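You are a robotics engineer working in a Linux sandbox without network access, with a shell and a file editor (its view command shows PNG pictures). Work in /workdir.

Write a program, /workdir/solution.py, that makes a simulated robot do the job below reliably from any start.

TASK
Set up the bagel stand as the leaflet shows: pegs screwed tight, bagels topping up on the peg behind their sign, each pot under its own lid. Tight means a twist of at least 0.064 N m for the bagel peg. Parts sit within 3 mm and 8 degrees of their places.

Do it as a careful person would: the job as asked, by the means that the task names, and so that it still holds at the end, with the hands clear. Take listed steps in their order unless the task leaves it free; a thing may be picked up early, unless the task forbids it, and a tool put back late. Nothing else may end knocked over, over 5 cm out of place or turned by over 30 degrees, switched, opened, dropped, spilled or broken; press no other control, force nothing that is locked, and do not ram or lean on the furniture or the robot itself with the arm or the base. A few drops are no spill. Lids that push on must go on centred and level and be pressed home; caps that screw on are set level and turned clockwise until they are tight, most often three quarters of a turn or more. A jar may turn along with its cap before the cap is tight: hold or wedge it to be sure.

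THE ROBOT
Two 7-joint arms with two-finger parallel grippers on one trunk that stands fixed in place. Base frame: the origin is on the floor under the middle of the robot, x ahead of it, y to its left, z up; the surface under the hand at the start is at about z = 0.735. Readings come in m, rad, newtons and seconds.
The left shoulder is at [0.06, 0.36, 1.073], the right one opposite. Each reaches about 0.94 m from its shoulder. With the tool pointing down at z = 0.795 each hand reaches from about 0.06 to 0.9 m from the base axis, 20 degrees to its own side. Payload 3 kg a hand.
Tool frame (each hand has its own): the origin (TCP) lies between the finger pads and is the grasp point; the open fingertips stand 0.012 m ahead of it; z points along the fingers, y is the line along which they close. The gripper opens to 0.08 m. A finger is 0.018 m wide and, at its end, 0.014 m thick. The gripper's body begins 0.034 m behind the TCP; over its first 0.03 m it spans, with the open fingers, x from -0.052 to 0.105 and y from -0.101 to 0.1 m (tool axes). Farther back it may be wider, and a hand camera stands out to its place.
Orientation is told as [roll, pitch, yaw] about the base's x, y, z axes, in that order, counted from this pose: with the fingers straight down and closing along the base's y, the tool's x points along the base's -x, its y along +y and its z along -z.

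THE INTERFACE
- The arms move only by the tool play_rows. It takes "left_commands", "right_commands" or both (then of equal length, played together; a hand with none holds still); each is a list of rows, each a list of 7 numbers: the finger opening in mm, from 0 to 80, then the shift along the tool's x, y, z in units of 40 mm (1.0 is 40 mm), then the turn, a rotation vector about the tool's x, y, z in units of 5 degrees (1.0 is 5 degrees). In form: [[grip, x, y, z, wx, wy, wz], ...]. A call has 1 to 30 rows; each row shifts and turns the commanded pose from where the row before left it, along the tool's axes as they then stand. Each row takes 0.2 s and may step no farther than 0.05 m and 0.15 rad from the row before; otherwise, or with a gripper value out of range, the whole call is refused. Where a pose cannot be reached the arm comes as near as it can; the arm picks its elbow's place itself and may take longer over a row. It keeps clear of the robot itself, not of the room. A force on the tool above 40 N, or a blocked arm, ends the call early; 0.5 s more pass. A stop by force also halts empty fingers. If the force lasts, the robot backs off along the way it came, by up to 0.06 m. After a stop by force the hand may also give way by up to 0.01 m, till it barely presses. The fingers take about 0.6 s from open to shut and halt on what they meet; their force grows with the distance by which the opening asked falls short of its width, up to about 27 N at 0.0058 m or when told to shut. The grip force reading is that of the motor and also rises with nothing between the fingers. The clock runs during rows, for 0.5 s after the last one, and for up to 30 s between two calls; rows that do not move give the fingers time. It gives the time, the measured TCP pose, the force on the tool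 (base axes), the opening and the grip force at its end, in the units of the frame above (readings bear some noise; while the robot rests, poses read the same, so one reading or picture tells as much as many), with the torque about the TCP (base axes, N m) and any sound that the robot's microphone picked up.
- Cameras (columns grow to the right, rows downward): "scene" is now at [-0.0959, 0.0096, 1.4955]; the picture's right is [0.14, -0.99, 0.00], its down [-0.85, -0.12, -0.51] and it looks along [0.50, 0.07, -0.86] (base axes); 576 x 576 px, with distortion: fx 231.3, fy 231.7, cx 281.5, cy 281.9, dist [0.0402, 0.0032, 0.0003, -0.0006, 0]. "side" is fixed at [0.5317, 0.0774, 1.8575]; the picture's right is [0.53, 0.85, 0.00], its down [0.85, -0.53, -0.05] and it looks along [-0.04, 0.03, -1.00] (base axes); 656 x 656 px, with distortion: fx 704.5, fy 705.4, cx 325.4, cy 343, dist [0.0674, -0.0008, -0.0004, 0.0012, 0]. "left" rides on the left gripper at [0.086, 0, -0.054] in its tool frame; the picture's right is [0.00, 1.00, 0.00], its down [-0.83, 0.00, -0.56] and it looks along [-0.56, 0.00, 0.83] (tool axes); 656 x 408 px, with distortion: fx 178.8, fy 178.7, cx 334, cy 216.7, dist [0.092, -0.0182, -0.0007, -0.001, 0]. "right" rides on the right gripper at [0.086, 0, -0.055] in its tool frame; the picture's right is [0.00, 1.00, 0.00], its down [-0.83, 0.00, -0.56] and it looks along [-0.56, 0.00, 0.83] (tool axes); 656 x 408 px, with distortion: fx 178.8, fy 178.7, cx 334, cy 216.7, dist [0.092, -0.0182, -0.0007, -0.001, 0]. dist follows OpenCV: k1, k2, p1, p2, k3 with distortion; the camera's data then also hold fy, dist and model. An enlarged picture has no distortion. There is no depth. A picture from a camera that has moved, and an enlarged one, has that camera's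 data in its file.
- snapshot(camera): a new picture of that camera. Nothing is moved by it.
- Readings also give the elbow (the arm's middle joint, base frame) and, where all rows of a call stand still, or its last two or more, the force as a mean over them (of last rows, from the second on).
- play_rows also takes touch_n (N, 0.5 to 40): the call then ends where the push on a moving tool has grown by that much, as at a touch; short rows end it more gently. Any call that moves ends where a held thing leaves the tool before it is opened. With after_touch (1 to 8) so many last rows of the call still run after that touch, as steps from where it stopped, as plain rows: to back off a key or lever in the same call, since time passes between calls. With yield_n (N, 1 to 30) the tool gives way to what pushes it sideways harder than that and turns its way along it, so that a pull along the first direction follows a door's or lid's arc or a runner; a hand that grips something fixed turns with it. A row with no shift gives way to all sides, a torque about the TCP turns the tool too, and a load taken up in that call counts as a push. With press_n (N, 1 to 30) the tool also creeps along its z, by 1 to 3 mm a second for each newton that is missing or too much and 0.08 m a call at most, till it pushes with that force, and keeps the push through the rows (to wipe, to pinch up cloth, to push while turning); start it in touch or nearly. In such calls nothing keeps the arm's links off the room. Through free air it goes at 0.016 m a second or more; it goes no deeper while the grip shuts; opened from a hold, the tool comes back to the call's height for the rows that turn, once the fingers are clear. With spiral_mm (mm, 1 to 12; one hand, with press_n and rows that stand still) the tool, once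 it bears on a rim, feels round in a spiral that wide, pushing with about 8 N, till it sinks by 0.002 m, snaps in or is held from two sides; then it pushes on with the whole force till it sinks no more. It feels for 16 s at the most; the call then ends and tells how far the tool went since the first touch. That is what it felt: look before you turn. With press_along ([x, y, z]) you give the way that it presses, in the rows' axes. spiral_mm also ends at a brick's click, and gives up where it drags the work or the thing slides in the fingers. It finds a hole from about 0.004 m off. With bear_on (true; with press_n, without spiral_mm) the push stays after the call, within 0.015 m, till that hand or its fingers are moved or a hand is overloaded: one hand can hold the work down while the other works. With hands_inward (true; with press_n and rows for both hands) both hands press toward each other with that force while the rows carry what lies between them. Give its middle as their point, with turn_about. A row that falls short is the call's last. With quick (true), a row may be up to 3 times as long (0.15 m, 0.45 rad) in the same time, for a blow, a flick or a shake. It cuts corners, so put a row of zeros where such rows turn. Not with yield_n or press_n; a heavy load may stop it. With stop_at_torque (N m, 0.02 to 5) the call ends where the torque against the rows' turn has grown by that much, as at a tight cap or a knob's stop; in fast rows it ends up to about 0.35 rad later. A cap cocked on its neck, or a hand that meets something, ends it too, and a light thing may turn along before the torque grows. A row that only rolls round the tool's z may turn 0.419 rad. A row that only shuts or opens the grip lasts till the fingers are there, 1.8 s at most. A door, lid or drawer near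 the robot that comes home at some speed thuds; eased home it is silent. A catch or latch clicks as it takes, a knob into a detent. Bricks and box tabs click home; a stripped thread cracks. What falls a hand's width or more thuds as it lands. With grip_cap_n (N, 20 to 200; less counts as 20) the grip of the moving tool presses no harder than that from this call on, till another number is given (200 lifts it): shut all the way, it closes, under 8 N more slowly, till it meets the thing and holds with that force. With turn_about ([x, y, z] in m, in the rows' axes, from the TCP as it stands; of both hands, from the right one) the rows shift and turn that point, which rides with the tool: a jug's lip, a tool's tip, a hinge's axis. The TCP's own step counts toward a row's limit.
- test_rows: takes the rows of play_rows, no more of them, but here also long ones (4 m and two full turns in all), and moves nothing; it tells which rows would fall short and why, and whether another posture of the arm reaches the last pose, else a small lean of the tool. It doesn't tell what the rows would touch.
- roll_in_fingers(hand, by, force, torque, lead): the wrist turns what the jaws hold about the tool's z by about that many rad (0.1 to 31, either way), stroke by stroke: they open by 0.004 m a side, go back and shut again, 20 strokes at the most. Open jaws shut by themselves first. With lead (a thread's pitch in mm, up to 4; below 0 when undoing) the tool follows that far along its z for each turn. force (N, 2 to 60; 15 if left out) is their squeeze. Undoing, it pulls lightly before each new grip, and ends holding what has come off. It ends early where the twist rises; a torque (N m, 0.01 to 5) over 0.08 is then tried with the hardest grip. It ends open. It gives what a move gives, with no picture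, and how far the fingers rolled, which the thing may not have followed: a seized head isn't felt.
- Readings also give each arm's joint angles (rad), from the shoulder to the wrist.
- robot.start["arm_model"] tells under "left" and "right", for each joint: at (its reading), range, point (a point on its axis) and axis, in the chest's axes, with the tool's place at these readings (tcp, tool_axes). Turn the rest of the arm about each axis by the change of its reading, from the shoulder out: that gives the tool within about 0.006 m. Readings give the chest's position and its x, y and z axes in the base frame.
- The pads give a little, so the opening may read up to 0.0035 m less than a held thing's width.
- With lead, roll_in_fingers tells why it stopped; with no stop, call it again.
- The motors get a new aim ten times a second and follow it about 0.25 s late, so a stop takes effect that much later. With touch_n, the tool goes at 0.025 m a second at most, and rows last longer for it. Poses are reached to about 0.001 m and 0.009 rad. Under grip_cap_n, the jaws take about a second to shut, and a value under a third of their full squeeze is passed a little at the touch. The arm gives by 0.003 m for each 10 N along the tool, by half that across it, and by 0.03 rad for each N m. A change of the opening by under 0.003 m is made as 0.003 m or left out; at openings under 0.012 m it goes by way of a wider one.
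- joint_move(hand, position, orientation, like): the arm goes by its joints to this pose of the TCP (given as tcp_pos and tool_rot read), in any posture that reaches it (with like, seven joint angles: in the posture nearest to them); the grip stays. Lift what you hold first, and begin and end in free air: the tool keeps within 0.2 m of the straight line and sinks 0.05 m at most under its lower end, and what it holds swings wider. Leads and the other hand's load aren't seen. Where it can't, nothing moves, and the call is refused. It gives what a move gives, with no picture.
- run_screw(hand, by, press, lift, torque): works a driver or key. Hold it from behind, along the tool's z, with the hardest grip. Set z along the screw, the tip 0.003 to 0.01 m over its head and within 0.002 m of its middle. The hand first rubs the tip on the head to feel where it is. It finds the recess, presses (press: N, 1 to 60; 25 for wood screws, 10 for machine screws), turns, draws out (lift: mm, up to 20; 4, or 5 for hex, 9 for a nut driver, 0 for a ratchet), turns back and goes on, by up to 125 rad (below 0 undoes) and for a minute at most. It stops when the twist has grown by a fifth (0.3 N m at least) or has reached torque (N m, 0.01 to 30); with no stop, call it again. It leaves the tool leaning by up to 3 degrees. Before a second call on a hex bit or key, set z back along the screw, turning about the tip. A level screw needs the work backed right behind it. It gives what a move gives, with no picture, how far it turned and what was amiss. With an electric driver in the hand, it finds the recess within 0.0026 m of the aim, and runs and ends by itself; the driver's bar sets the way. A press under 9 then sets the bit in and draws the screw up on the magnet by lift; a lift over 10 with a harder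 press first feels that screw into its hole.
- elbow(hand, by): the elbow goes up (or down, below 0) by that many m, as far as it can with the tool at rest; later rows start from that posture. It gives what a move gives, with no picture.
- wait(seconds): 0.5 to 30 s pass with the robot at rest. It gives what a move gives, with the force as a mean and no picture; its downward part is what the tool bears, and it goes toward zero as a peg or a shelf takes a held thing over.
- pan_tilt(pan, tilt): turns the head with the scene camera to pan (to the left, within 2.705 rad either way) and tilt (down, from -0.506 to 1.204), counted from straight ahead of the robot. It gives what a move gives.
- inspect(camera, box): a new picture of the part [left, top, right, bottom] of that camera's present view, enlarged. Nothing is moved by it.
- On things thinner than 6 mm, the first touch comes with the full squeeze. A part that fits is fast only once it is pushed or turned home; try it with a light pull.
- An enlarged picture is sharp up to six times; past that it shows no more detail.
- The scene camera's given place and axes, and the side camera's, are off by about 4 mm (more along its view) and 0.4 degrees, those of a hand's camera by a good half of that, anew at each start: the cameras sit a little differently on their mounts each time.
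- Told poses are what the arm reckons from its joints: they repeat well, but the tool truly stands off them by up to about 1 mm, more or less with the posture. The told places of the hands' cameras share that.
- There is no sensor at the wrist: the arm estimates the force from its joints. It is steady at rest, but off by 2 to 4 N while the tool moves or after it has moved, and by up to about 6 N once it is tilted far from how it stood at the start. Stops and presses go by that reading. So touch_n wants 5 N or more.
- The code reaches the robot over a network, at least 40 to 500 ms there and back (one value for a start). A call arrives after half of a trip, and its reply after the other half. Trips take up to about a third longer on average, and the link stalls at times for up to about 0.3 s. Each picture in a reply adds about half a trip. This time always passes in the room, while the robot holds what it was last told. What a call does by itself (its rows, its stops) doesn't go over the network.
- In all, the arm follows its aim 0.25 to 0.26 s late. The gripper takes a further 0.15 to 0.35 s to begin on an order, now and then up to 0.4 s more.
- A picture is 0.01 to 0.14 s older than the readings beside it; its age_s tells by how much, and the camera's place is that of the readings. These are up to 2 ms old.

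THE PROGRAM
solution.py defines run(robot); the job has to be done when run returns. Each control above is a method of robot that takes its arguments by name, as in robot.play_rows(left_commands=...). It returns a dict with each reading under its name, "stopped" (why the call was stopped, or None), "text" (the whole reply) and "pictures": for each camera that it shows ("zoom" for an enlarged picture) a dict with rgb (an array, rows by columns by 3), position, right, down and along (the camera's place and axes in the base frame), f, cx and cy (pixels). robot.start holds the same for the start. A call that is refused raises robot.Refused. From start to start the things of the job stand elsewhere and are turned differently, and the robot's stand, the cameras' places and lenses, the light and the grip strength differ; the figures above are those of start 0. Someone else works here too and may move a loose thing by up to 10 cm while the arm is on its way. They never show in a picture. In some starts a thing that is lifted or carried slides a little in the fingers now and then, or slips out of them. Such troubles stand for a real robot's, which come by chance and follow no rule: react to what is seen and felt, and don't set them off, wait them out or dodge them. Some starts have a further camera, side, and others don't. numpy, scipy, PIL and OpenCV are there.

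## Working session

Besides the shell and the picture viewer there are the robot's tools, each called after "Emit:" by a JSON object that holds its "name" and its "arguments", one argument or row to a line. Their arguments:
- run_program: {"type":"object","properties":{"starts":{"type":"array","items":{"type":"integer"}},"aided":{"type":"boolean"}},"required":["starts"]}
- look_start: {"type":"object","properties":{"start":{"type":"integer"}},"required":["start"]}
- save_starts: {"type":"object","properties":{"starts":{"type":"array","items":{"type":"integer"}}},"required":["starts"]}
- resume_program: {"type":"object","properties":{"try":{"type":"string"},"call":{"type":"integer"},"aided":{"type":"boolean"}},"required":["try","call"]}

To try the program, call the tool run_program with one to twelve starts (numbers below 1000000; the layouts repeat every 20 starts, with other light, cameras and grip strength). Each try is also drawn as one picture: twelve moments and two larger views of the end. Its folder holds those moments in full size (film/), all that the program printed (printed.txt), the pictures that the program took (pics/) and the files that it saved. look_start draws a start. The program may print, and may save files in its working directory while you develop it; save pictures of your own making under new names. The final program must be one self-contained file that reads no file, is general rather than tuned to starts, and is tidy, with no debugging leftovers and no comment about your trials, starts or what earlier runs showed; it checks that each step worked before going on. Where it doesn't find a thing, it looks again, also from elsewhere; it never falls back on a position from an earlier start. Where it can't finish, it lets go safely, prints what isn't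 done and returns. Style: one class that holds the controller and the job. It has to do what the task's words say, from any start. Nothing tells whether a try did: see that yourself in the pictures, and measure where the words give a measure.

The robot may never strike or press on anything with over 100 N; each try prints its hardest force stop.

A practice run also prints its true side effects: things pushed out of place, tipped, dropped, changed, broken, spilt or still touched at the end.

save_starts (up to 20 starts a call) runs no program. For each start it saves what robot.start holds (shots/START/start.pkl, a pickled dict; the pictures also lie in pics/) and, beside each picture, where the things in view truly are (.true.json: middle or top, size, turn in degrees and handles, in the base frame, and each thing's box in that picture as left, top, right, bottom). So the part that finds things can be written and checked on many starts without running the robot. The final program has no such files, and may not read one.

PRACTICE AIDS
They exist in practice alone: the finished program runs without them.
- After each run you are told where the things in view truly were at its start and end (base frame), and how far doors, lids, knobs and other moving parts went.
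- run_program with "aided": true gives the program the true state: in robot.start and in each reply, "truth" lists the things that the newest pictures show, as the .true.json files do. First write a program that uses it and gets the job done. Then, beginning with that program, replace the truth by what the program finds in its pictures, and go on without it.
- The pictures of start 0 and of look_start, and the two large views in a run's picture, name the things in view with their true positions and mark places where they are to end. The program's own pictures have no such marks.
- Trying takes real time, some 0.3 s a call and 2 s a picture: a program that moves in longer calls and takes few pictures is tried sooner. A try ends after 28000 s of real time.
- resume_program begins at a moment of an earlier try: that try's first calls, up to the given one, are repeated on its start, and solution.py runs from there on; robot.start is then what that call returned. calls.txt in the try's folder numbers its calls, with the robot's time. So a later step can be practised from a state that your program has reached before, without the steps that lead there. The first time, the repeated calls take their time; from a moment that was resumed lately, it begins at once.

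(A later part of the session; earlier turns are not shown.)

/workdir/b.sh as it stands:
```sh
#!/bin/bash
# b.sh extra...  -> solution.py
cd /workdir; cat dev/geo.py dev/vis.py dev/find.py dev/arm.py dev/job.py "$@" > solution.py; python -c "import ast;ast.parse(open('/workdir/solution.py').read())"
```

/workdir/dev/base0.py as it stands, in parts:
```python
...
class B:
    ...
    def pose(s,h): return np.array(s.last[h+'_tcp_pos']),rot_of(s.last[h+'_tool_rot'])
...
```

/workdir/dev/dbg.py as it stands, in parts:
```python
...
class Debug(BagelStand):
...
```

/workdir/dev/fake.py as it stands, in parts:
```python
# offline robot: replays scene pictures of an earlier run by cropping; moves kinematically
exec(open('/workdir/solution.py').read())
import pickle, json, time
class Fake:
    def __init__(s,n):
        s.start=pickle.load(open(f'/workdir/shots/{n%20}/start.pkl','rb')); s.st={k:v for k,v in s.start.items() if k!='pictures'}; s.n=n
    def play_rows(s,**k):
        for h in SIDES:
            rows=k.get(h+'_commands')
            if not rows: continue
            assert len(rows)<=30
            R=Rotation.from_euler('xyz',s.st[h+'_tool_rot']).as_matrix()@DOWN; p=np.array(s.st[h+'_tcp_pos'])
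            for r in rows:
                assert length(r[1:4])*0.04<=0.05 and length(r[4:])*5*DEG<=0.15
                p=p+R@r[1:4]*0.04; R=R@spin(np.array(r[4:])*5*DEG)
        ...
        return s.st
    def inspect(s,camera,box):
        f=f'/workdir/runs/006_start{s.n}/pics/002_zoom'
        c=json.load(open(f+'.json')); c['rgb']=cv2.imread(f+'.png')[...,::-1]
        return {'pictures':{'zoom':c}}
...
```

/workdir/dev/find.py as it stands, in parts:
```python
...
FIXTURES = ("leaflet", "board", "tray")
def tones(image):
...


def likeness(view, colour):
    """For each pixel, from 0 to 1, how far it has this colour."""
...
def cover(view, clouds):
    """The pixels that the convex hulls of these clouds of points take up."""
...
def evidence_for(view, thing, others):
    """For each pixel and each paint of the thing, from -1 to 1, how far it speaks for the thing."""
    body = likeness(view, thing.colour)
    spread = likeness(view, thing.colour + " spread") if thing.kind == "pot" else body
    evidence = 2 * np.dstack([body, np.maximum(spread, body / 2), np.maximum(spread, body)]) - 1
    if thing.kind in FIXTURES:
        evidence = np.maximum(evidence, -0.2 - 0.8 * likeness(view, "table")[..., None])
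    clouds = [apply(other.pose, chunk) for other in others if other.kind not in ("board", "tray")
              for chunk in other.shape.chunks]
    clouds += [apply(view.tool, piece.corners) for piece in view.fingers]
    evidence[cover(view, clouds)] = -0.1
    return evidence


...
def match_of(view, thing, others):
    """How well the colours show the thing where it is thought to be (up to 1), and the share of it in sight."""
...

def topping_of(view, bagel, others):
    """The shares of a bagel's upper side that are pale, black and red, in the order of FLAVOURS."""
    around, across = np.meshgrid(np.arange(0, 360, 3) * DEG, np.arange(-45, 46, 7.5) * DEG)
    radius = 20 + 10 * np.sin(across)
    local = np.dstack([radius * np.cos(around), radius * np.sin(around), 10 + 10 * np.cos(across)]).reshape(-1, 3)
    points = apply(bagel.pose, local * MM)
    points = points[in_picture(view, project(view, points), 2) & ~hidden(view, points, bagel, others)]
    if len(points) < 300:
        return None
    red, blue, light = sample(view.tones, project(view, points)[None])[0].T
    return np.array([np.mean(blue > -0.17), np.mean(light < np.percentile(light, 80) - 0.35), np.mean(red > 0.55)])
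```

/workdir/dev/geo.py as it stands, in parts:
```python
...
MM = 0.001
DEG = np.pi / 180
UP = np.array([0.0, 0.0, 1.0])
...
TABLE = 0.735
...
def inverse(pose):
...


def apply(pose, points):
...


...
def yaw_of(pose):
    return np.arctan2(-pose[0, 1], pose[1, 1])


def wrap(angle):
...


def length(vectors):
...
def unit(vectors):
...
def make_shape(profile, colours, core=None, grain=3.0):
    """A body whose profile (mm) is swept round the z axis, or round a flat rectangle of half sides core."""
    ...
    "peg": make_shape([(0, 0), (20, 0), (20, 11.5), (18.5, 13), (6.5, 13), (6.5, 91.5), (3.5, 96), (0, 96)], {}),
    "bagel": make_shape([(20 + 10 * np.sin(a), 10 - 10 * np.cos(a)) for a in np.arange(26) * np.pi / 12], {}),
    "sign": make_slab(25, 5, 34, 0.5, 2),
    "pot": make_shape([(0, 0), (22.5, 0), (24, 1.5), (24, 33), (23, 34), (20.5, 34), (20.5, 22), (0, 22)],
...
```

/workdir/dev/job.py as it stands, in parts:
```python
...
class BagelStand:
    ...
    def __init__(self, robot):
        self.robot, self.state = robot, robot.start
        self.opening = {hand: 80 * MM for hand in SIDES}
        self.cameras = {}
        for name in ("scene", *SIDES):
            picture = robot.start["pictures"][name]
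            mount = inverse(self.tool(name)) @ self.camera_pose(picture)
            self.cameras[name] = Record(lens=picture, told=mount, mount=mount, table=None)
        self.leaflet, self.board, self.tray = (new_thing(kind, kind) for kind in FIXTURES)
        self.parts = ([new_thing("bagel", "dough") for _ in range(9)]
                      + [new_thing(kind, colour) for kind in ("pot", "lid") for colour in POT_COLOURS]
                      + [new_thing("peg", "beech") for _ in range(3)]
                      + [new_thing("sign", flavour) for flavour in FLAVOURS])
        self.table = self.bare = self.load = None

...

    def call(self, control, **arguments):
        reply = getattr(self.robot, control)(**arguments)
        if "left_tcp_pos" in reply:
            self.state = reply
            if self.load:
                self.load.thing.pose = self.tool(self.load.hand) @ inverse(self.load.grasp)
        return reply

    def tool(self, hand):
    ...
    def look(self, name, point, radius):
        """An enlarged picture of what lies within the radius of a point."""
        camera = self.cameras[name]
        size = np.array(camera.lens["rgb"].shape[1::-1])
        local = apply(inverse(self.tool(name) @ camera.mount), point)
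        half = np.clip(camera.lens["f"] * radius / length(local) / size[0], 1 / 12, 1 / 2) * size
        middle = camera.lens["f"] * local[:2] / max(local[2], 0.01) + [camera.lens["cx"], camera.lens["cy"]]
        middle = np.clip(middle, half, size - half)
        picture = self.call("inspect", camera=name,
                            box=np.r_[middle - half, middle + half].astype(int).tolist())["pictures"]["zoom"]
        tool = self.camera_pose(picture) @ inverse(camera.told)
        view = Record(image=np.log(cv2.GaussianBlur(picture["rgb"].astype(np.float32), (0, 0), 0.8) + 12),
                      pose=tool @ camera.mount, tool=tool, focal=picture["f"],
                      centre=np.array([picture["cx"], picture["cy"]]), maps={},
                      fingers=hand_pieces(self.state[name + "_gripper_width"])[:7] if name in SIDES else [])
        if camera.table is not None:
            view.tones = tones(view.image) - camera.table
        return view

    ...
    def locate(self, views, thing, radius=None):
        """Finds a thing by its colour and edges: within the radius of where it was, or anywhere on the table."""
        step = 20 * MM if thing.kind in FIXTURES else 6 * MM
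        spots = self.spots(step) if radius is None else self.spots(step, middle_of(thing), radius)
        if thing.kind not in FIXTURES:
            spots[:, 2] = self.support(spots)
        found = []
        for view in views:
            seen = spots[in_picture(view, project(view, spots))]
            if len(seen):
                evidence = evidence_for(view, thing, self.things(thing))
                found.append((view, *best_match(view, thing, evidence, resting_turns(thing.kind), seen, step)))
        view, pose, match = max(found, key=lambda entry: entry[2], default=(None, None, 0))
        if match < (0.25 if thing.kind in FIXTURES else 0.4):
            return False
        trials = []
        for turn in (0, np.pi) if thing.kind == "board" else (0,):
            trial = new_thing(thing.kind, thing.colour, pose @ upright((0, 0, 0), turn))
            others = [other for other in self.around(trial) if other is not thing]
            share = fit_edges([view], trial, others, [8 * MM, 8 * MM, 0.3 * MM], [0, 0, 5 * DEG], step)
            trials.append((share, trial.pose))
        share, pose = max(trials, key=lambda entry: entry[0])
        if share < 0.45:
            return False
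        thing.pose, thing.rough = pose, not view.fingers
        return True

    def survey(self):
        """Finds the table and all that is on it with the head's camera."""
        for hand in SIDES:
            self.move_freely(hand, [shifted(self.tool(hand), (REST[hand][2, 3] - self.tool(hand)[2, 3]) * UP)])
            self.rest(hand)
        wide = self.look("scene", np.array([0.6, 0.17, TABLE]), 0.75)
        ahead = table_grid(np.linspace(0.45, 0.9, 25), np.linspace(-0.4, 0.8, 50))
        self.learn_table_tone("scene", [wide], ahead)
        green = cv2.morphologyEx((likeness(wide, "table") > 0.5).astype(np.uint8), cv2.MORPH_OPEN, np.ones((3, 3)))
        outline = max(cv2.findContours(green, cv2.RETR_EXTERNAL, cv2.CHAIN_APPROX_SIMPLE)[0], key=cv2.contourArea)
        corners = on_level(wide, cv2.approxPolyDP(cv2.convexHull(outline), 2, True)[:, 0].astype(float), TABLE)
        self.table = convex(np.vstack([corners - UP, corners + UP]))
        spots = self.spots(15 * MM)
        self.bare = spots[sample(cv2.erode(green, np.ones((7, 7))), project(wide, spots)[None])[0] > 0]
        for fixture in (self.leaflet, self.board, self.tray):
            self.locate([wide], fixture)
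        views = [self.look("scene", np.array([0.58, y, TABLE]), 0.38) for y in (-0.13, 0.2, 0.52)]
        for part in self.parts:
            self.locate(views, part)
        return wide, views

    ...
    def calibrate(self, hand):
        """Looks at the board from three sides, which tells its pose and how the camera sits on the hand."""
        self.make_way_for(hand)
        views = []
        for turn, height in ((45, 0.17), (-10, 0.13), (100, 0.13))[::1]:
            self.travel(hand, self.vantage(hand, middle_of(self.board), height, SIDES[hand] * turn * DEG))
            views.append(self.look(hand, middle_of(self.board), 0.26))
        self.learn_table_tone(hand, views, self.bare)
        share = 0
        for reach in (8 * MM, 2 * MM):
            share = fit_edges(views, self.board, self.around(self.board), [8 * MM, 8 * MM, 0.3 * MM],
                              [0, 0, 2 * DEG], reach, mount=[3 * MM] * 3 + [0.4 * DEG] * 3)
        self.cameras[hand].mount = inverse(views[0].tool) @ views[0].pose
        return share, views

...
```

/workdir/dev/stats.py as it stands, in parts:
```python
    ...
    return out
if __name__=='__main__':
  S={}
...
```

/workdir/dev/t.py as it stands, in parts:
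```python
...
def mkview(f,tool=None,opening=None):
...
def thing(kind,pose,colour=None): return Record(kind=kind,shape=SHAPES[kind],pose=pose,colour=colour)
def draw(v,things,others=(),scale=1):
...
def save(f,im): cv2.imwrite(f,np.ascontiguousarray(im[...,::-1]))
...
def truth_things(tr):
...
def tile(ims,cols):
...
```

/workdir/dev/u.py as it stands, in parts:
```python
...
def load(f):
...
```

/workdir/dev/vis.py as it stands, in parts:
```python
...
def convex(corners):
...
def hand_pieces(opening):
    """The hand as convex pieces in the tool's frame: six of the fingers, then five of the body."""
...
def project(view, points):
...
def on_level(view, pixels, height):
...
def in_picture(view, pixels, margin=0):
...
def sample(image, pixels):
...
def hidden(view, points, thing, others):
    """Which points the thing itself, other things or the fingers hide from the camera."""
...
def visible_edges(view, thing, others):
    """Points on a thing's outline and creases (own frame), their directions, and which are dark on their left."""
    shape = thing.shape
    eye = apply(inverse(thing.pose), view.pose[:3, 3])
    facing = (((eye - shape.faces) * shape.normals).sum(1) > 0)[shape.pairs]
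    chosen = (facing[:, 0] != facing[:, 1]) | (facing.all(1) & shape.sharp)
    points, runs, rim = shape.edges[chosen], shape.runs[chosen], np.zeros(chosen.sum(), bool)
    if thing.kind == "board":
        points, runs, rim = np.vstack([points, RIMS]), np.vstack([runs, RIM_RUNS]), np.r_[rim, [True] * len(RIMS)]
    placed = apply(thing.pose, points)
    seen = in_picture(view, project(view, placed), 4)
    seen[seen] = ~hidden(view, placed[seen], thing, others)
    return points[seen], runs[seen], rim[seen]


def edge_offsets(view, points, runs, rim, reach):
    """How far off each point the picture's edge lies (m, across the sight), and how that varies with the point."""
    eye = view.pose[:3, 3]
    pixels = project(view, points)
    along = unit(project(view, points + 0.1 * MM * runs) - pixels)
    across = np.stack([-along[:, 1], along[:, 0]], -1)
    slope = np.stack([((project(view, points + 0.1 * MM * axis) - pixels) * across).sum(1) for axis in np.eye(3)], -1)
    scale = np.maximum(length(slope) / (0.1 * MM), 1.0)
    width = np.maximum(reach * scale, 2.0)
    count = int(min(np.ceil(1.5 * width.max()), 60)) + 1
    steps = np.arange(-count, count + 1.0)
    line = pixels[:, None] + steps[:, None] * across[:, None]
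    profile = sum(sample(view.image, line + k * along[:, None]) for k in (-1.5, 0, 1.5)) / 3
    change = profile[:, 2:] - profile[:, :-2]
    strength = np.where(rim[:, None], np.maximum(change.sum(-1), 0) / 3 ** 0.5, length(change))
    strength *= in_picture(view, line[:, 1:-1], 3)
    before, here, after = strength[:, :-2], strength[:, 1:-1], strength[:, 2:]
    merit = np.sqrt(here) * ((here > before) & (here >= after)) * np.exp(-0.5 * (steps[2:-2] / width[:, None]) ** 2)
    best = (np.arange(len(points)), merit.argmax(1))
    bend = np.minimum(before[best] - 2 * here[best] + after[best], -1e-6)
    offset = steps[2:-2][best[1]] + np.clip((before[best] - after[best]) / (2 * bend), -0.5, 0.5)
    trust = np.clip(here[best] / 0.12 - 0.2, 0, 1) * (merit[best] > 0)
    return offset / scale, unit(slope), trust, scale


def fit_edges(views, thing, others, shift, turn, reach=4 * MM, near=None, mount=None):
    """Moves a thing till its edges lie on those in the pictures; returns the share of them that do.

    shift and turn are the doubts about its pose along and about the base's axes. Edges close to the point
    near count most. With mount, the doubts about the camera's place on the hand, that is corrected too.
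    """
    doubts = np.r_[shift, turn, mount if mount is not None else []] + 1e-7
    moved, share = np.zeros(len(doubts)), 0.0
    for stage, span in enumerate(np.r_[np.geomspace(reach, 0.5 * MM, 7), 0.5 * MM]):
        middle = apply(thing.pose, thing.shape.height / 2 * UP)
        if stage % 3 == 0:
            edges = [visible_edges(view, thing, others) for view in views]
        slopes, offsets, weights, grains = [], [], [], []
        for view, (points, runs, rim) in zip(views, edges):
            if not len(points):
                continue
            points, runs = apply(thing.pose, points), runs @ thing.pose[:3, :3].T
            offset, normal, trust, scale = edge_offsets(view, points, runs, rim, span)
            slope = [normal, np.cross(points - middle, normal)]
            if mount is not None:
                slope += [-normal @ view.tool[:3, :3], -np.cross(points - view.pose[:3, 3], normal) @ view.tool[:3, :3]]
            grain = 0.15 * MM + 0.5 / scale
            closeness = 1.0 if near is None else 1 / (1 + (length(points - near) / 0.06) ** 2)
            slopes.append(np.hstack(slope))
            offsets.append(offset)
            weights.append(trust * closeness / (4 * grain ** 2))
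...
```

```bash
cd /workdir && cat >> dev/t.py <<'E'
def load_run(run):
    D=pickle.load(open(run+'/looks.pkl','rb')); files=sorted(glob.glob(run+'/pics/*_zoom.png'),key=lambda f:int(f.split('/')[-1].split('_')[0]))
    D['files']=dict(zip(sorted(D['looks']),files)); return D
def mkthings(L):
    out=[]
    for k,c,fl,pl,p in L:
        t=thing(k,p,c); t.flavour=fl; t.placed=pl
        if p is not None: out.append(t)
    return out
def run_view(D,n,final_mount=False):
    L=D['looks'][n]; v=mkview(D['files'][n]); v.pose=L['pose']; v.tool=L['tool']; v.name=L['name']
    if final_mount: v.pose=v.tool@D['mounts'][v.name]
    v.fingers=hand_pieces(L['width'])[:7] if L['width'] is not None else []
    v.tones=tones(v.image)-D['tones'][v.name]; return v
def after(D,n):
    ns=[k for k in sorted(D['looks']) if k>n]
    return mkthings(D['looks'][ns[0]]['things'] if ns else D['things'])
E
cat > dev/t3.py <<'E'
exec(open('/workdir/dev/t.py').read())
ims=[]
for s in (101,102,105,109):
    D=load_run(f'runs/007_start{s}'); ns=sorted(D['looks'])
    for n in (ns[0],ns[3]):
        v=run_view(D,n); ims.append(cv2.resize(draw(v,after(D,ns[3])),None,fx=0.8,fy=0.8,interpolation=cv2.INTER_AREA))
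save('v/m1.png',tile(ims,4))
E
python dev/t3.py
```

```text
(no output)
```

View /workdir/v/m1.png

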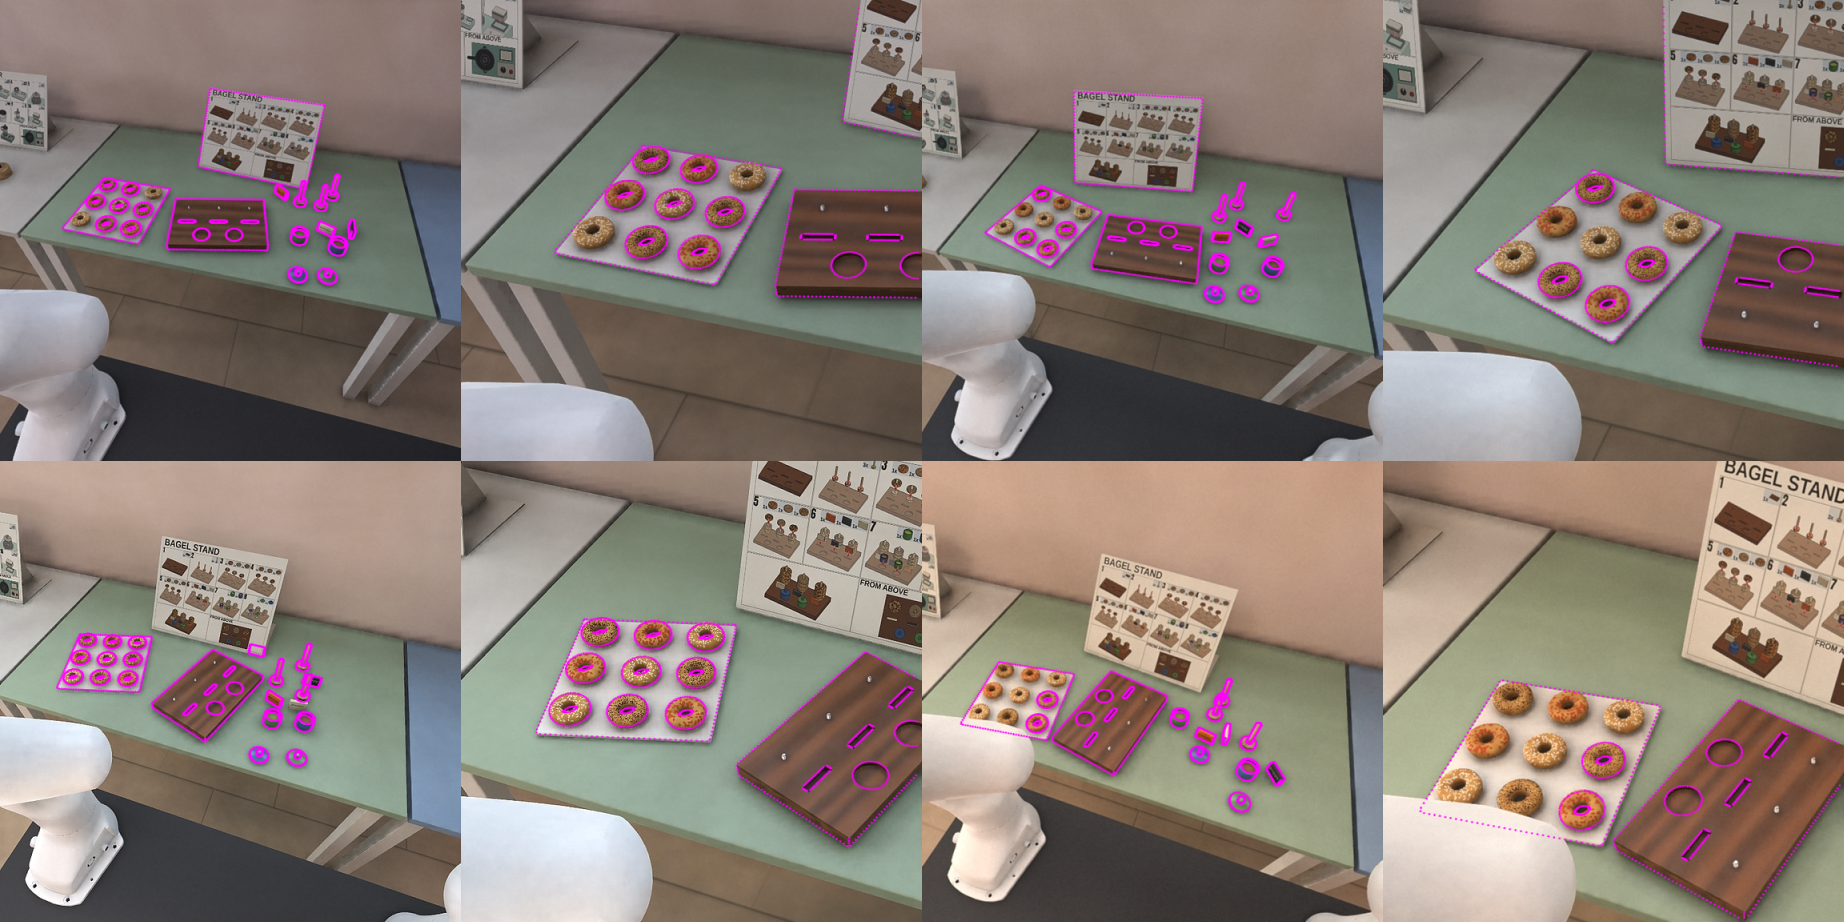

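```bash
cd /workdir && cat > dev/t4.py <<'E'
exec(open('/workdir/dev/t.py').read())
ims=[]
for s in (101,102,109):
    D=load_run(f'runs/007_start{s}'); ns=sorted(D['looks'])
    tr=[t for t in truth_things(pickle.load(open(f'runs/006_start{s-80}/start.pkl','rb'))['truth']) if t.kind=='bagel']
    for n in (ns[3],ns[-1]):
        v=run_view(D,n); out=[]; ts=[]
        for t0 in tr:
            t=thing('bagel',t0.pose.copy(),'dough')
            sh=fit_edges([v],t,[],[0.01,0.01,0.0003],[0,0,0],reach=0.008); m=match_of(v,t,[]); ts.append(t)
            out.append(f"{t0.colour[0]} {sh:.2f} {m[0]:.2f} {np.round((t.pose[:2,3]-t0.pose[:2,3])*1000).astype(int)} {topping_of(v,t,[]).round(2)}" if m[1]>0.5 else '-')
        print(s,n); print('\n'.join('   '.join(out[i:i+3]) for i in (0,3,6)))
    ims.append(draw(v,ts,scale=1.5))
save('v/m1.png',tile(ims[:2],1))
E
python dev/t4.py
```

```text
101 8
s 0.55 0.59 [ 1 -3] [0.38 0.02 0.  ]   s 0.53 0.57 [ 1 -2] [0.41 0.   0.  ]   s 0.44 0.64 [ 2 -1] [0.51 0.01 0.  ]
p 0.64 0.86 [ 3 -1] [0.15 0.1  0.  ]   p 0.66 0.87 [3 0] [0.14 0.08 0.  ]   p 0.67 0.89 [ 2 -1] [0.15 0.1  0.  ]
o 0.52 0.85 [2 0] [0.11 0.05 0.3 ]   o 0.53 0.78 [ 1 -3] [0.02 0.05 0.32]   o 0.52 0.79 [ 0 -3] [0.01 0.05 0.38]
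101 26
s 0.61 0.37 [3 0] [0.52 0.09 0.  ]   s 0.66 0.36 [1 2] [0.52 0.1  0.  ]   s 0.48 0.43 [ 3 -1] [0.61 0.12 0.  ]
p 0.62 0.81 [2 0] [0.18 0.14 0.  ]   p 0.77 0.87 [1 1] [0.07 0.11 0.  ]   p 0.56 0.91 [0 0] [0.09 0.08 0.  ]
o 0.70 0.61 [-1  1] [0.01 0.13 0.44]   o 0.57 0.69 [ 0 -2] [0.04 0.08 0.35]   o 0.41 0.76 [ 1 -1] [0.12 0.09 0.37]
102 8
s 0.48 0.56 [1 4] [0.45 0.02 0.  ]   s 0.48 0.56 [0 5] [0.54 0.   0.  ]   s 0.45 0.57 [3 5] [0.57 0.   0.  ]
p 0.65 0.88 [3 7] [0.13 0.1  0.  ]   p 0.69 0.88 [2 6] [0.14 0.08 0.  ]   p 0.65 0.88 [3 6] [0.14 0.08 0.  ]
o 0.62 0.87 [3 5] [0.1  0.05 0.27]   o 0.45 0.86 [1 7] [0.09 0.04 0.28]   o 0.55 0.88 [3 6] [0.09 0.04 0.32]
102 26
s 0.57 0.47 [2 0] [0.45 0.07 0.  ]   s 0.67 0.40 [0 1] [0.5  0.09 0.  ]   s 0.53 0.52 [3 0] [0.5  0.06 0.  ]
p 0.61 0.78 [0 1] [0.17 0.11 0.  ]   p 0.73 0.81 [ 0 -1] [0.1  0.16 0.  ]   p 0.54 0.85 [2 0] [0.08 0.13 0.  ]
-   o 0.56 0.66 [-2 -1] [0.01 0.08 0.37]   o 0.47 0.71 [1 1] [0.12 0.09 0.38]
109 8
s 0.53 0.41 [-3  1] [0.5  0.02 0.  ]   s 0.51 0.22 [-2  3] [0.57 0.   0.  ]   s 0.58 0.28 [1 5] [0.65 0.07 0.  ]
p 0.56 0.86 [-1  5] [0.16 0.13 0.  ]   p 0.57 0.74 [-1  5] [0.18 0.09 0.  ]   p 0.68 0.89 [-1  4] [0.15 0.08 0.  ]
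o 0.54 0.82 [-1  5] [0.13 0.09 0.23]   o 0.53 0.87 [-1  4] [0.09 0.06 0.22]   o 0.46 0.88 [-2  3] [0.04 0.04 0.26]
109 26
s 0.62 0.45 [1 0] [0.42 0.11 0.  ]   s 0.65 0.38 [0 2] [0.46 0.11 0.  ]   s 0.63 0.61 [-2  0] [0.33 0.04 0.  ]
p 0.58 0.72 [-1  0] [0.16 0.14 0.  ]   p 0.76 0.77 [-1  0] [0.09 0.18 0.  ]   p 0.55 0.82 [0 0] [0.12 0.15 0.  ]
o 0.55 0.57 [-1 -1] [0.03 0.15 0.41]   o 0.44 0.65 [-1 -1] [0.07 0.11 0.31]   o 0.49 0.66 [0 0] [0.11 0.12 0.34]
```

View /workdir/v/m1.png

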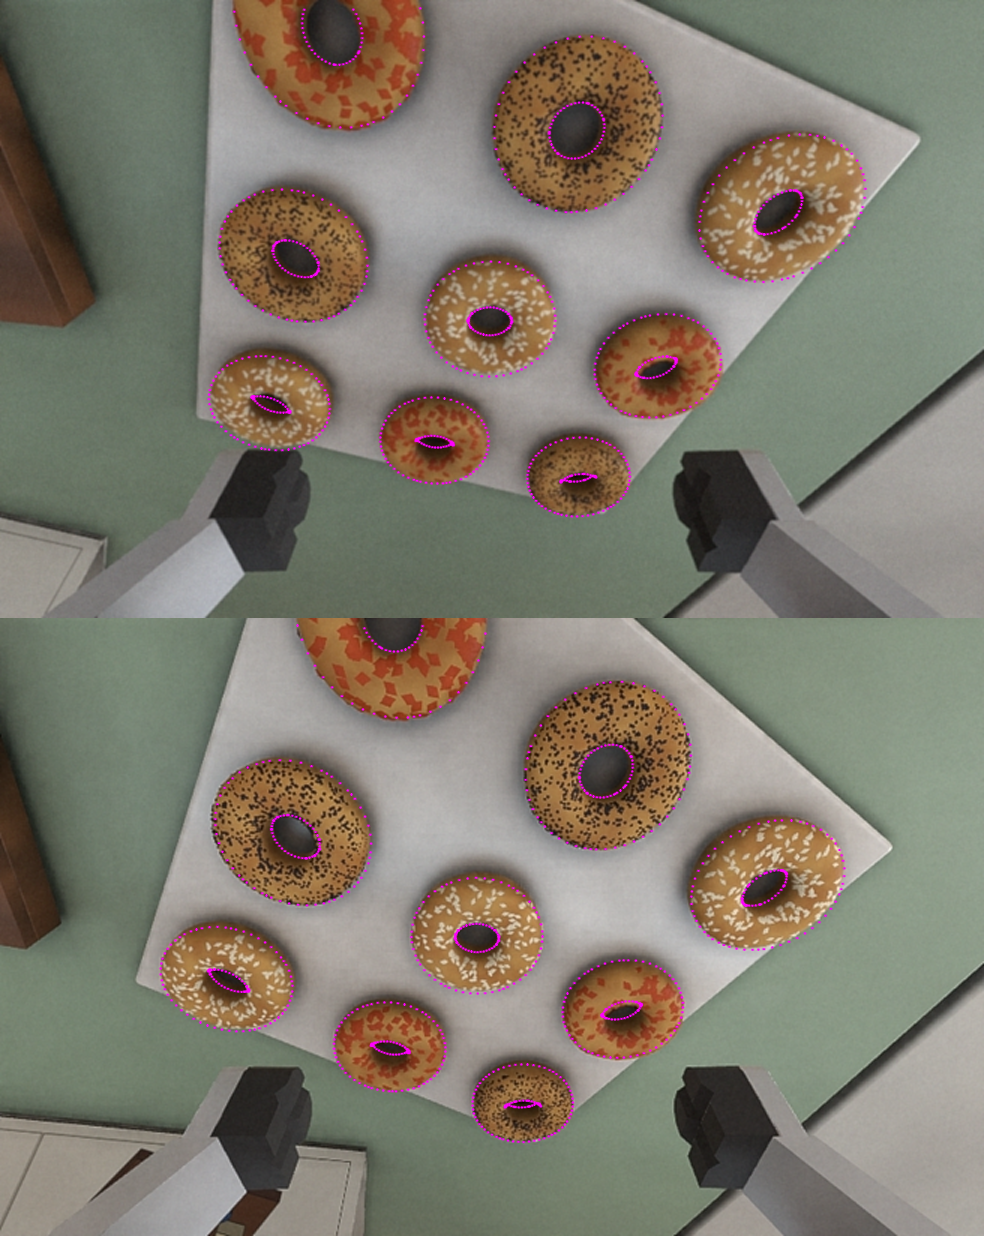

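```bash
cd /workdir && python - <<'E'
s=open('dev/vis.py').read()
s=s.replace('''    points, runs, rim = shape.edges[chosen], shape.runs[chosen], np.zeros(chosen.sum(), bool)
''','''    points, runs = shape.edges[chosen], (shape.runs * np.where(facing[:, :1], 1, -1))[chosen]
    rim = np.full(len(points), thing.kind == "bagel")
''')
s=s.replace('''def edge_offsets(view, points, runs, rim, reach):''','''def without_seeds(view, image):
    size = int(view.focal * 1.5 * MM / (view.pose[2, 3] - TABLE)) * 2 + 3
    return cv2.morphologyEx(image, cv2.MORPH_CLOSE, cv2.getStructuringElement(cv2.MORPH_ELLIPSE, (size, size)))


def edge_image(view, thing):
    """The picture in which a thing's edges show best: for a bagel, how much more red than blue there is."""
    if thing.kind != "bagel":
        return view.image
    return np.dstack([without_seeds(view, view.image[..., 0] - view.image[..., 2])] * 3)


def edge_offsets(view, image, points, runs, rim, reach):''')
s=s.replace("sum(sample(view.image, line","sum(sample(image, line")
s=s.replace('''    moved, share = np.zeros(len(doubts)), 0.0
''','''    moved, share = np.zeros(len(doubts)), 0.0
    images = [edge_image(view, thing) for view in views]
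''').replace("for view, (points, runs, rim) in zip(views, edges):","for view, image, (points, runs, rim) in zip(views, images, edges):").replace("edge_offsets(view, points, runs, rim, span)","edge_offsets(view, image, points, runs, rim, span)")
open('dev/vis.py','w').write(s)
s=open('dev/find.py').read()
s=s.replace('''    body = likeness(view, thing.colour)
''','''    body = likeness(view, thing.colour)
    if thing.kind == "bagel":
        body = without_seeds(view, body)
''')
open('dev/find.py','w').write(s)
E
cat > dev/t5.py <<'E'
exec(open('/workdir/dev/t.py').read())
import os
def truth_of(s): return truth_things(pickle.load(open(f'runs/006_start{s-80}/start.pkl','rb'))['truth'])
S=[100,101,102,103,104,105,106,108,109,110,111]
def views():
    for s in S:
        D=load_run(f'runs/007_start{s}'); ns=sorted(D['looks'])
        yield s,run_view(D,ns[-1]),[t for t in truth_of(s) if t.kind=='bagel']
if __name__=='__main__':
  res=[];shs=[]
  for s,v,tr in views():
    for t in tr:
        t.colour='dough'
        if match_of(v,t,[])[1]<0.9: continue
        sh=fit_edges([v],t,[],[0.01,0.01,0.0001],[0,0,0],reach=0.006); shs.append(sh)
        p,r,rim=visible_edges(v,t,[]); P=apply(t.pose,p)
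        off,n,tr_,sc=edge_offsets(v,edge_image(v,t),P,r@t.pose[:3,:3].T,rim,0.0015)
        rad=length(p[:,:2])*1000; ang=np.degrees(np.arctan2(p[:,2]*1000-10,rad-20))
        nr=(n[:,:2]*unit(P[:,:2]-t.pose[:2,3])).sum(1)
        res+=[(np.degrees(np.arctan2(a,b)),o*1000,w) for a,b,o,w,rr in zip(-n[:,2],-nr,-off,tr_,r) if abs(rr[2])<0.1]
  res=np.array(res); print('share',np.percentile(shs,[0,10,50,90]))
  for a in range(-180,180,15):
    m=(abs(res[:,0]-a-7.5)<7.5)&(res[:,2]>0.5)
    if m.sum()>10: print(a+7.5,m.sum(),np.percentile(res[m,1],[25,50,75]))
E
python dev/t5.py
```

```text
share [0.377 0.406 0.518 0.578]
-172.5 461 [0.659 1.032 1.342]
-157.5 487 [0.933 1.204 1.442]
-142.5 557 [0.54  0.916 1.253]
-127.5 221 [-0.589 -0.119  0.159]
-52.5 82 [0.358 0.554 0.692]
-37.5 485 [0.008 0.121 0.308]
-22.5 644 [-0.245  0.046  0.297]
-7.5 532 [-0.668 -0.274 -0.001]
7.5 534 [-0.672 -0.28  -0.041]
22.5 638 [-0.422 -0.127  0.123]
37.5 766 [-0.062  0.2    0.469]
52.5 496 [0.087 0.291 0.636]
127.5 123 [-1.428  0.003  1.252]
142.5 434 [-0.169  1.023  1.776]
157.5 485 [-0.122  0.447  1.116]
172.5 493 [0.104 0.538 1.043]
```

```bash
cd /workdir && python - <<'E'
s=open('dev/geo.py').read()
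old=s[s.index('    "bagel": make_shape'):s.index('    "sign": make_slab')]
s=s.replace(old,'''    "bagel": make_shape([(19.4 + 10.3 * np.sin(a) * (1 + np.cos(a) ** 2 / 12), 10 - 10 * np.cos(a) * (1 + np.sin(a) ** 2 / 12))
                         for a in np.arange(26) * np.pi / 12], {}),
''')
open('dev/geo.py','w').write(s)
s=open('dev/vis.py').read()
s=s.replace('''    points, runs = shape.edges[chosen], (''','''    if thing.kind == "bagel":
        chosen &= length(shape.edges[:, :2]) > 20 * MM
    points, runs = shape.edges[chosen], (''')
open('dev/vis.py','w').write(s)
s=open('dev/find.py').read()
old=s[s.index("def topping_of"):]
s=s.replace(old,'''def topping_of(view, bagel, others):
    """A bagel's flavour by its flakes or seeds; "plain" for its underside, None where too little of it shows."""
    around, across = np.meshgrid(np.arange(0, 360, 3) * DEG, np.arange(-45, 46, 7.5) * DEG)
    radius = 20 + 10 * np.sin(across)
    points = apply(bagel.pose, np.dstack([radius * np.cos(around), radius * np.sin(around), 10 + 10 * np.cos(across)]) * MM)
    pixels = project(view, points)
    seen = in_picture(view, pixels, 2) & ~hidden(view, points.reshape(-1, 3), bagel, others).reshape(around.shape)
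    seen &= np.roll(seen, 3, 1)
    if seen.mean() < 0.3:
        return None
    found = sample(view.tones, pixels)
    red, blue, light = (found - np.roll(found, 3, 1))[seen].T
    return np.mean(found[seen][:, 0] > 0.55), np.mean((blue - red) * light) / np.std(blue - red) / np.std(light), np.std(blue-red), np.std(light)
''')
open('dev/find.py','w').write(s)
E
python dev/t5.py
cat > dev/t6.py <<'E'
exec(open('/workdir/dev/t5.py').read().split("if __name__")[0])
R={}
for s in S:
    D=load_run(f'runs/007_start{s}'); ns=sorted(D['looks'])
    for tag,n in (('scene',ns[3]),('hand',ns[-1])):
        v=run_view(D,n)
        for t in truth_of(s):
            if t.kind!='bagel': continue
            fl=t.colour; t.colour='dough'; p0=t.pose[:2,3].copy()
            if match_of(v,t,[])[1]<0.9: continue
            sh=fit_edges([v],t,[],[0.01,0.01,0.0003],[0,0,0],reach=0.008); f=topping_of(v,t,[])
            if f: R.setdefault((tag,fl),[]).append([sh,match_of(v,t,[])[0],length(t.pose[:2,3]-p0)*1000,*f])
for k,r in sorted(R.items()): print(k,len(r),'\n',np.percentile(r,[0,50,100],axis=0).round(2))
E
python dev/t6.py
```

```text
share [0.629 0.705 0.776 0.889]
-52.5 82 [0.183 0.343 0.48 ]
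-37.5 484 [0.006 0.126 0.254]
-22.5 648 [-0.036  0.121  0.324]
-7.5 540 [-0.394 -0.167  0.015]
7.5 539 [-0.398 -0.069  0.091]
22.5 632 [-0.126  0.082  0.253]
37.5 764 [-0.096  0.141  0.337]
52.5 497 [-0.008  0.176  0.437]
('hand', 'onion') 25 
 [[0.69 0.8  0.3  0.32 0.97 0.11 0.09]
 [0.78 0.86 0.95 0.37 0.98 0.14 0.12]
 [0.85 0.9  4.05 0.42 0.99 0.21 0.17]]
('hand', 'poppy') 33 
 [[ 0.73  0.78  0.01  0.   -0.36  0.03  0.09]
 [ 0.83  0.91  1.1   0.    0.08  0.07  0.19]
 [ 0.93  0.94  3.97  0.    0.49  0.11  0.29]]
('hand', 'sesame') 30 
 [[0.63 0.75 0.18 0.   0.58 0.15 0.13]
 [0.74 0.83 1.05 0.   0.97 0.2  0.18]
 [0.81 0.9  4.7  0.   0.98 0.23 0.2 ]]
('scene', 'onion') 33 
 [[ 0.72  0.88  1.44  0.22  0.95  0.08  0.08]
 [ 0.8   0.92  6.61  0.34  0.98  0.11  0.1 ]
 [ 0.8   0.94 14.22  0.45  0.99  0.15  0.13]]
('scene', 'poppy') 33 
 [[ 0.63  0.76  1.9   0.    0.47  0.03  0.08]
 [ 0.8   0.91  6.73  0.    0.65  0.05  0.1 ]
 [ 0.8   0.94 14.34  0.    0.82  0.06  0.15]]
('scene', 'sesame') 33 
 [[ 0.63  0.46  1.77  0.    0.94  0.08  0.09]
 [ 0.8   0.85  5.83  0.    0.96  0.1   0.1 ]
 [ 0.8   0.89 14.18  0.    0.98  0.15  0.15]]
```

```bash
cd /workdir && python - <<'E'
s=open('dev/find.py').read()
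old=s[s.index("    return np.mean(found[seen]"):]
s=s.replace(old,'''    if np.mean(found[seen][:, 0] > 0.55) > 0.1:
        return "onion"
    if np.mean((blue - red) * light) > 0.62 * np.var(light):
        return "sesame"
    return "poppy"
''')
open('dev/find.py','w').write(s)
s=open('dev/job.py').read()
s=s.replace('''        if share < 0.45:
            return False
''','''        self.note("locate", thing.kind, thing.colour, float(match), float(share), pose[:3, 3])
        if share < 0.45:
            return False
''').replace('''    def call(self, control''','''    def note(self, *words):
        pass

    def call(self, control''')
open('dev/job.py','w').write(s)
s=open('dev/dbg.py').read()
s=s.replace("    def call(self, control","    note = log\n    def call(self, control")
open('dev/dbg.py','w').write(s)
s=open('dev/fake.py').read()
s=s.replace("s.n=n","s.n=n; import glob; s.files=sorted(glob.glob(f'/workdir/runs/007_start{n}/pics/*_zoom.png'))").replace("f=f'/workdir/runs/006_start{s.n}/pics/002_zoom'","f=s.files.pop(0)[:-4]")
open('dev/fake.py','w').write(s)
E
./b.sh dev/dbg.py; cat > dev/t2.py <<'E'
import os; os.chdir('/tmp')
exec(open('/workdir/dev/fake.py').read())
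for n in range(100,112):
    j=Debug(Fake(n)); t=time.time(); wide,views=j.survey()
    L=[l.split() for l in open('log.txt') if 'locate' in l]
    print(n,round(time.time()-t,1),[t.kind+t.colour for t in (j.leaflet,j.board,j.tray,*j.parts) if t.pose is None], ' '.join(f'{k[:3]} {min([float(l[5]) for l in L if l[3]==k],default=0):.2f} {min([float(l[6]) for l in L if l[3]==k],default=0):.2f} |' for k in('leaflet','board','tray','bagel','pot','lid','peg','sign')),''.join(sorted(str(topping_of(views[2],b,j.around(b)))[0] for b in j.parts[:9] if b.pose is not None)))
E
python dev/t2.py
```

```text
100 4.3 [] lea 0.66 0.84 | boa 0.83 0.98 | tra 0.72 0.77 | bag 0.68 0.72 | pot 0.69 0.71 | lid 0.76 0.72 | peg 0.53 0.79 | sig 0.73 0.78 | ooopppsss
101 4.6 [] lea 0.65 0.73 | boa 0.79 0.96 | tra 0.69 0.88 | bag 0.78 0.77 | pot 0.67 0.68 | lid 0.84 0.75 | peg 0.66 0.72 | sig 0.65 0.84 | ooopppsss
102 4.2 [] lea 0.65 0.75 | boa 0.80 0.98 | tra 0.78 0.88 | bag 0.74 0.77 | pot 0.67 0.70 | lid 0.75 0.74 | peg 0.78 0.90 | sig 0.69 0.68 | ooopppsss
103 4.7 [] lea 0.65 0.71 | boa 0.77 0.91 | tra 0.73 0.80 | bag 0.85 0.73 | pot 0.66 0.63 | lid 0.89 0.88 | peg 0.80 0.90 | sig 0.76 0.84 | ooopppsss
104 4.1 [] lea 0.65 0.62 | boa 0.81 0.91 | tra 0.73 0.74 | bag 0.83 0.77 | pot 0.66 0.68 | lid 0.76 0.79 | peg 0.50 0.89 | sig 0.79 0.84 | ooopppsss
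105 4.5 ['leafletleaflet'] lea 0.58 0.26 | boa 0.81 0.94 | tra 0.70 0.87 | bag 0.85 0.78 | pot 0.66 0.66 | lid 0.72 0.76 | peg 0.69 0.88 | sig 0.51 0.58 | ooopppsss
106 4.7 [] lea 0.63 0.76 | boa 0.81 0.92 | tra 0.71 0.85 | bag 0.87 0.77 | pot 0.66 0.69 | lid 0.81 0.80 | peg 0.59 0.92 | sig 0.70 0.79 | ooopppsss
107 3.7 [] lea 0.61 0.71 | boa 0.79 0.99 | tra 0.73 0.88 | bag 0.82 0.78 | pot 0.68 0.69 | lid 0.66 0.81 | peg 0.72 0.83 | sig 0.41 0.86 | ooopppsss
108 3.3 [] lea 0.62 0.71 | boa 0.78 0.97 | tra 0.73 0.86 | bag 0.86 0.77 | pot 0.70 0.73 | lid 0.72 0.75 | peg 0.74 0.85 | sig 0.54 0.82 | ooopppsss
109 4.5 ['leafletleaflet'] lea 0.65 0.17 | boa 0.76 0.98 | tra 0.67 0.70 | bag 0.46 0.62 | pot 0.70 0.74 | lid 0.69 0.80 | peg 0.54 0.81 | sig 0.73 0.77 | ooopppsss
110 4.3 [] lea 0.62 0.71 | boa 0.77 0.96 | tra 0.72 0.88 | bag 0.89 0.78 | pot 0.65 0.65 | lid 0.79 0.82 | peg 0.71 0.91 | sig 0.77 0.86 | ooopppsss
111 4.3 [] lea 0.61 0.72 | boa 0.75 0.97 | tra 0.74 0.84 | bag 0.86 0.75 | pot 0.66 0.69 | lid 0.84 0.72 | peg 0.57 0.84 | sig 0.76 0.80 | ooopppsss
```

```bash
cd /workdir && python - <<'E'
s=open('dev/find.py').read()
s=s.replace('''    clouds = [apply(other.pose, chunk)''','''        evidence[~cover(view, [view.table])] *= 0.4
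    clouds = [apply(other.pose, chunk)''')
open('dev/find.py','w').write(s)
s=open('dev/job.py').read()
s=s.replace("maps={},\n","maps={}, table=self.outline,\n")
s=s.replace("self.table = self.bare = self.load = None","self.table = self.outline = self.bare = self.load = None")
s=s.replace('''        corners = on_level(wide, cv2.approxPolyDP(cv2.convexHull(outline), 2, True)[:, 0].astype(float), TABLE)
        self.table = convex(np.vstack([corners - UP, corners + UP]))
''','''        corners = cv2.approxPolyDP(cv2.convexHull(outline), 2, True)[:, 0].astype(float)
        self.outline = wide.table = on_level(wide, corners, TABLE)
        self.table = convex(np.vstack([self.outline - UP, self.outline + UP]))
''')
s=s.replace("(0.25 if thing.kind in FIXTURES else 0.4)","(0.2 if thing.kind in FIXTURES else 0.3)").replace("[8 * MM, 8 * MM, 0.3 * MM], [0, 0, 5 * DEG], step)","[step, step, 0.3 * MM], [0, 0, 5 * DEG], step)")
s=s.replace("mount=[3 * MM] * 3 + [0.4 * DEG] * 3","mount=[3 * MM] * 3 + [0.4 * DEG, 0.4 * DEG, 0]")
open('dev/job.py','w').write(s)
s=open('dev/t.py').read()
s=s.replace("v.tones=tones(v.image)-D['tones'][v.name]; return v","v.tones=tones(v.image)-D['tones'][v.name]; v.table=D['table'][:len(D['table'])//2]+UP; return v")
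open('dev/t.py','w').write(s)
E
./b.sh dev/dbg.py; python dev/t2.py | cut -c1-60
cat > dev/t7.py <<'E'
exec(open('/workdir/dev/t.py').read())
for s in range(100,112):
    D=load_run(f'runs/007_start{s}'); ns=sorted(D['looks']); tb=[t for t in json.load(open(f'shots/{s%20}/pics/000_side.true.json'))['things'] if 'board' in t['name']][0]
    line=f'{s} '
    for grp in (ns[4:7],ns[8:11]):
        V=[run_view(D,n) for n in grp]; th=mkthings(D['looks'][grp[0]]['things']); b=[t for t in th if t.kind=='board'][0]; oth=[t for t in th if t.kind not in('tray','board')]
        m0=inverse(V[0].tool)@V[0].pose
        for reach in (0.008,0.002): sh=fit_edges(V,b,oth,[0.008,0.008,0.0003],[0,0,2*DEG],reach,mount=[0.003]*3+[0.4*DEG,0.4*DEG,0])
        line+=f'| {sh:.2f} {((b.pose[:2,3]-tb["centre"][:2])*1000).round(1)} {wrap(yaw_of(b.pose)-tb["yaw"]*DEG)/DEG:.2f} per view '
        for v in V:
            c=thing('board',b.pose.copy()); fit_edges([v],c,oth,[0.002]*3,[0,0,DEG],0.002); line+=f'{length(c.pose[:3,3]-b.pose[:3,3])*1000:.1f} '
    print(line)
E
python dev/t7.py
```

```text
100 4.6 [] lea 0.42 0.84 | boa 0.83 0.98 | tra 0.72 0.77 | b
101 5.1 [] lea 0.41 0.74 | boa 0.79 0.96 | tra 0.69 0.88 | b
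102 4.3 [] lea 0.43 0.74 | boa 0.80 0.98 | tra 0.78 0.88 | b
103 4.8 [] lea 0.44 0.72 | boa 0.77 0.91 | tra 0.73 0.80 | b
104 4.6 [] lea 0.40 0.62 | boa 0.81 0.91 | tra 0.73 0.74 | b
105 4.9 [] lea 0.39 0.77 | boa 0.81 0.94 | tra 0.70 0.88 | b
106 5.4 [] lea 0.41 0.78 | boa 0.81 0.92 | tra 0.71 0.85 | b
107 4.4 [] lea 0.43 0.71 | boa 0.79 0.99 | tra 0.73 0.87 | b
108 4.3 [] lea 0.41 0.71 | boa 0.78 0.97 | tra 0.73 0.86 | b
109 4.1 [] lea 0.46 0.73 | boa 0.76 0.98 | tra 0.67 0.70 | b
110 5.1 [] lea 0.40 0.71 | boa 0.77 0.96 | tra 0.72 0.88 | b
111 5.0 [] lea 0.39 0.71 | boa 0.75 0.97 | tra 0.74 0.85 | b
100 | 0.97 [0.1 0.2] -0.35 per view 0.5 0.5 0.2 | 0.96 [0.2 0.1] -0.20 per view 0.3 0.1 0.2 
101 | 0.94 [-0.7 -0.1] 0.00 per view 0.4 0.1 0.4 | 0.95 [-0.3 -0.1] 0.27 per view 0.2 0.5 0.1 
102 | 0.98 [ 0.5 -0.3] 0.02 per view 0.2 0.1 0.1 | 0.98 [ 0.3 -1. ] 0.02 per view 0.2 0.5 0.2 
103 | 0.93 [-1.   0.1] 0.33 per view 0.7 0.6 0.3 | 0.95 [-0.9 -0.1] 0.41 per view 0.6 0.2 0.4 
104 | 0.98 [ 0.9 -0.3] -0.36 per view 0.0 0.3 0.2 | 0.98 [-0.2 -0.4] 0.02 per view 0.2 0.3 0.3 
105 | 0.99 [ 1.5 -0.4] 0.08 per view 0.2 0.1 0.1 | 0.97 [0.6 0.4] 0.08 per view 0.3 0.2 0.1 
106 | 0.92 [0.1 0.4] -0.51 per view 0.5 0.6 0.3 | 0.97 [-0.1  0.4] -0.62 per view 0.1 0.4 0.3 
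107 | 0.97 [ 0.5 -0.4] 0.20 per view 0.1 0.1 0.1 | 0.98 [-0.4 -0.4] 0.24 per view 0.3 0.1 0.1 
108 | 0.98 [-0.7  0.9] -0.44 per view 0.1 0.1 0.2 | 0.98 [-0.6 -0.2] -0.58 per view 0.1 0.0 0.1 
109 | 0.98 [0.5 0.7] -0.20 per view 0.3 0.1 0.1 | 0.99 [-0.6  0. ] -0.45 per view 0.1 0.1 0.1 
110 | 0.98 [-0.9  0.7] 0.26 per view 0.1 0.1 0.3 | 0.98 [-0.8  0.3] 0.20 per view 0.2 0.2 0.2 
111 | 0.93 [ 1.5 -0.8] 0.29 per view 0.2 0.2 0.3 | 0.98 [ 1.  -0.1] 0.45 per view 0.3 0.0 0.2 
```

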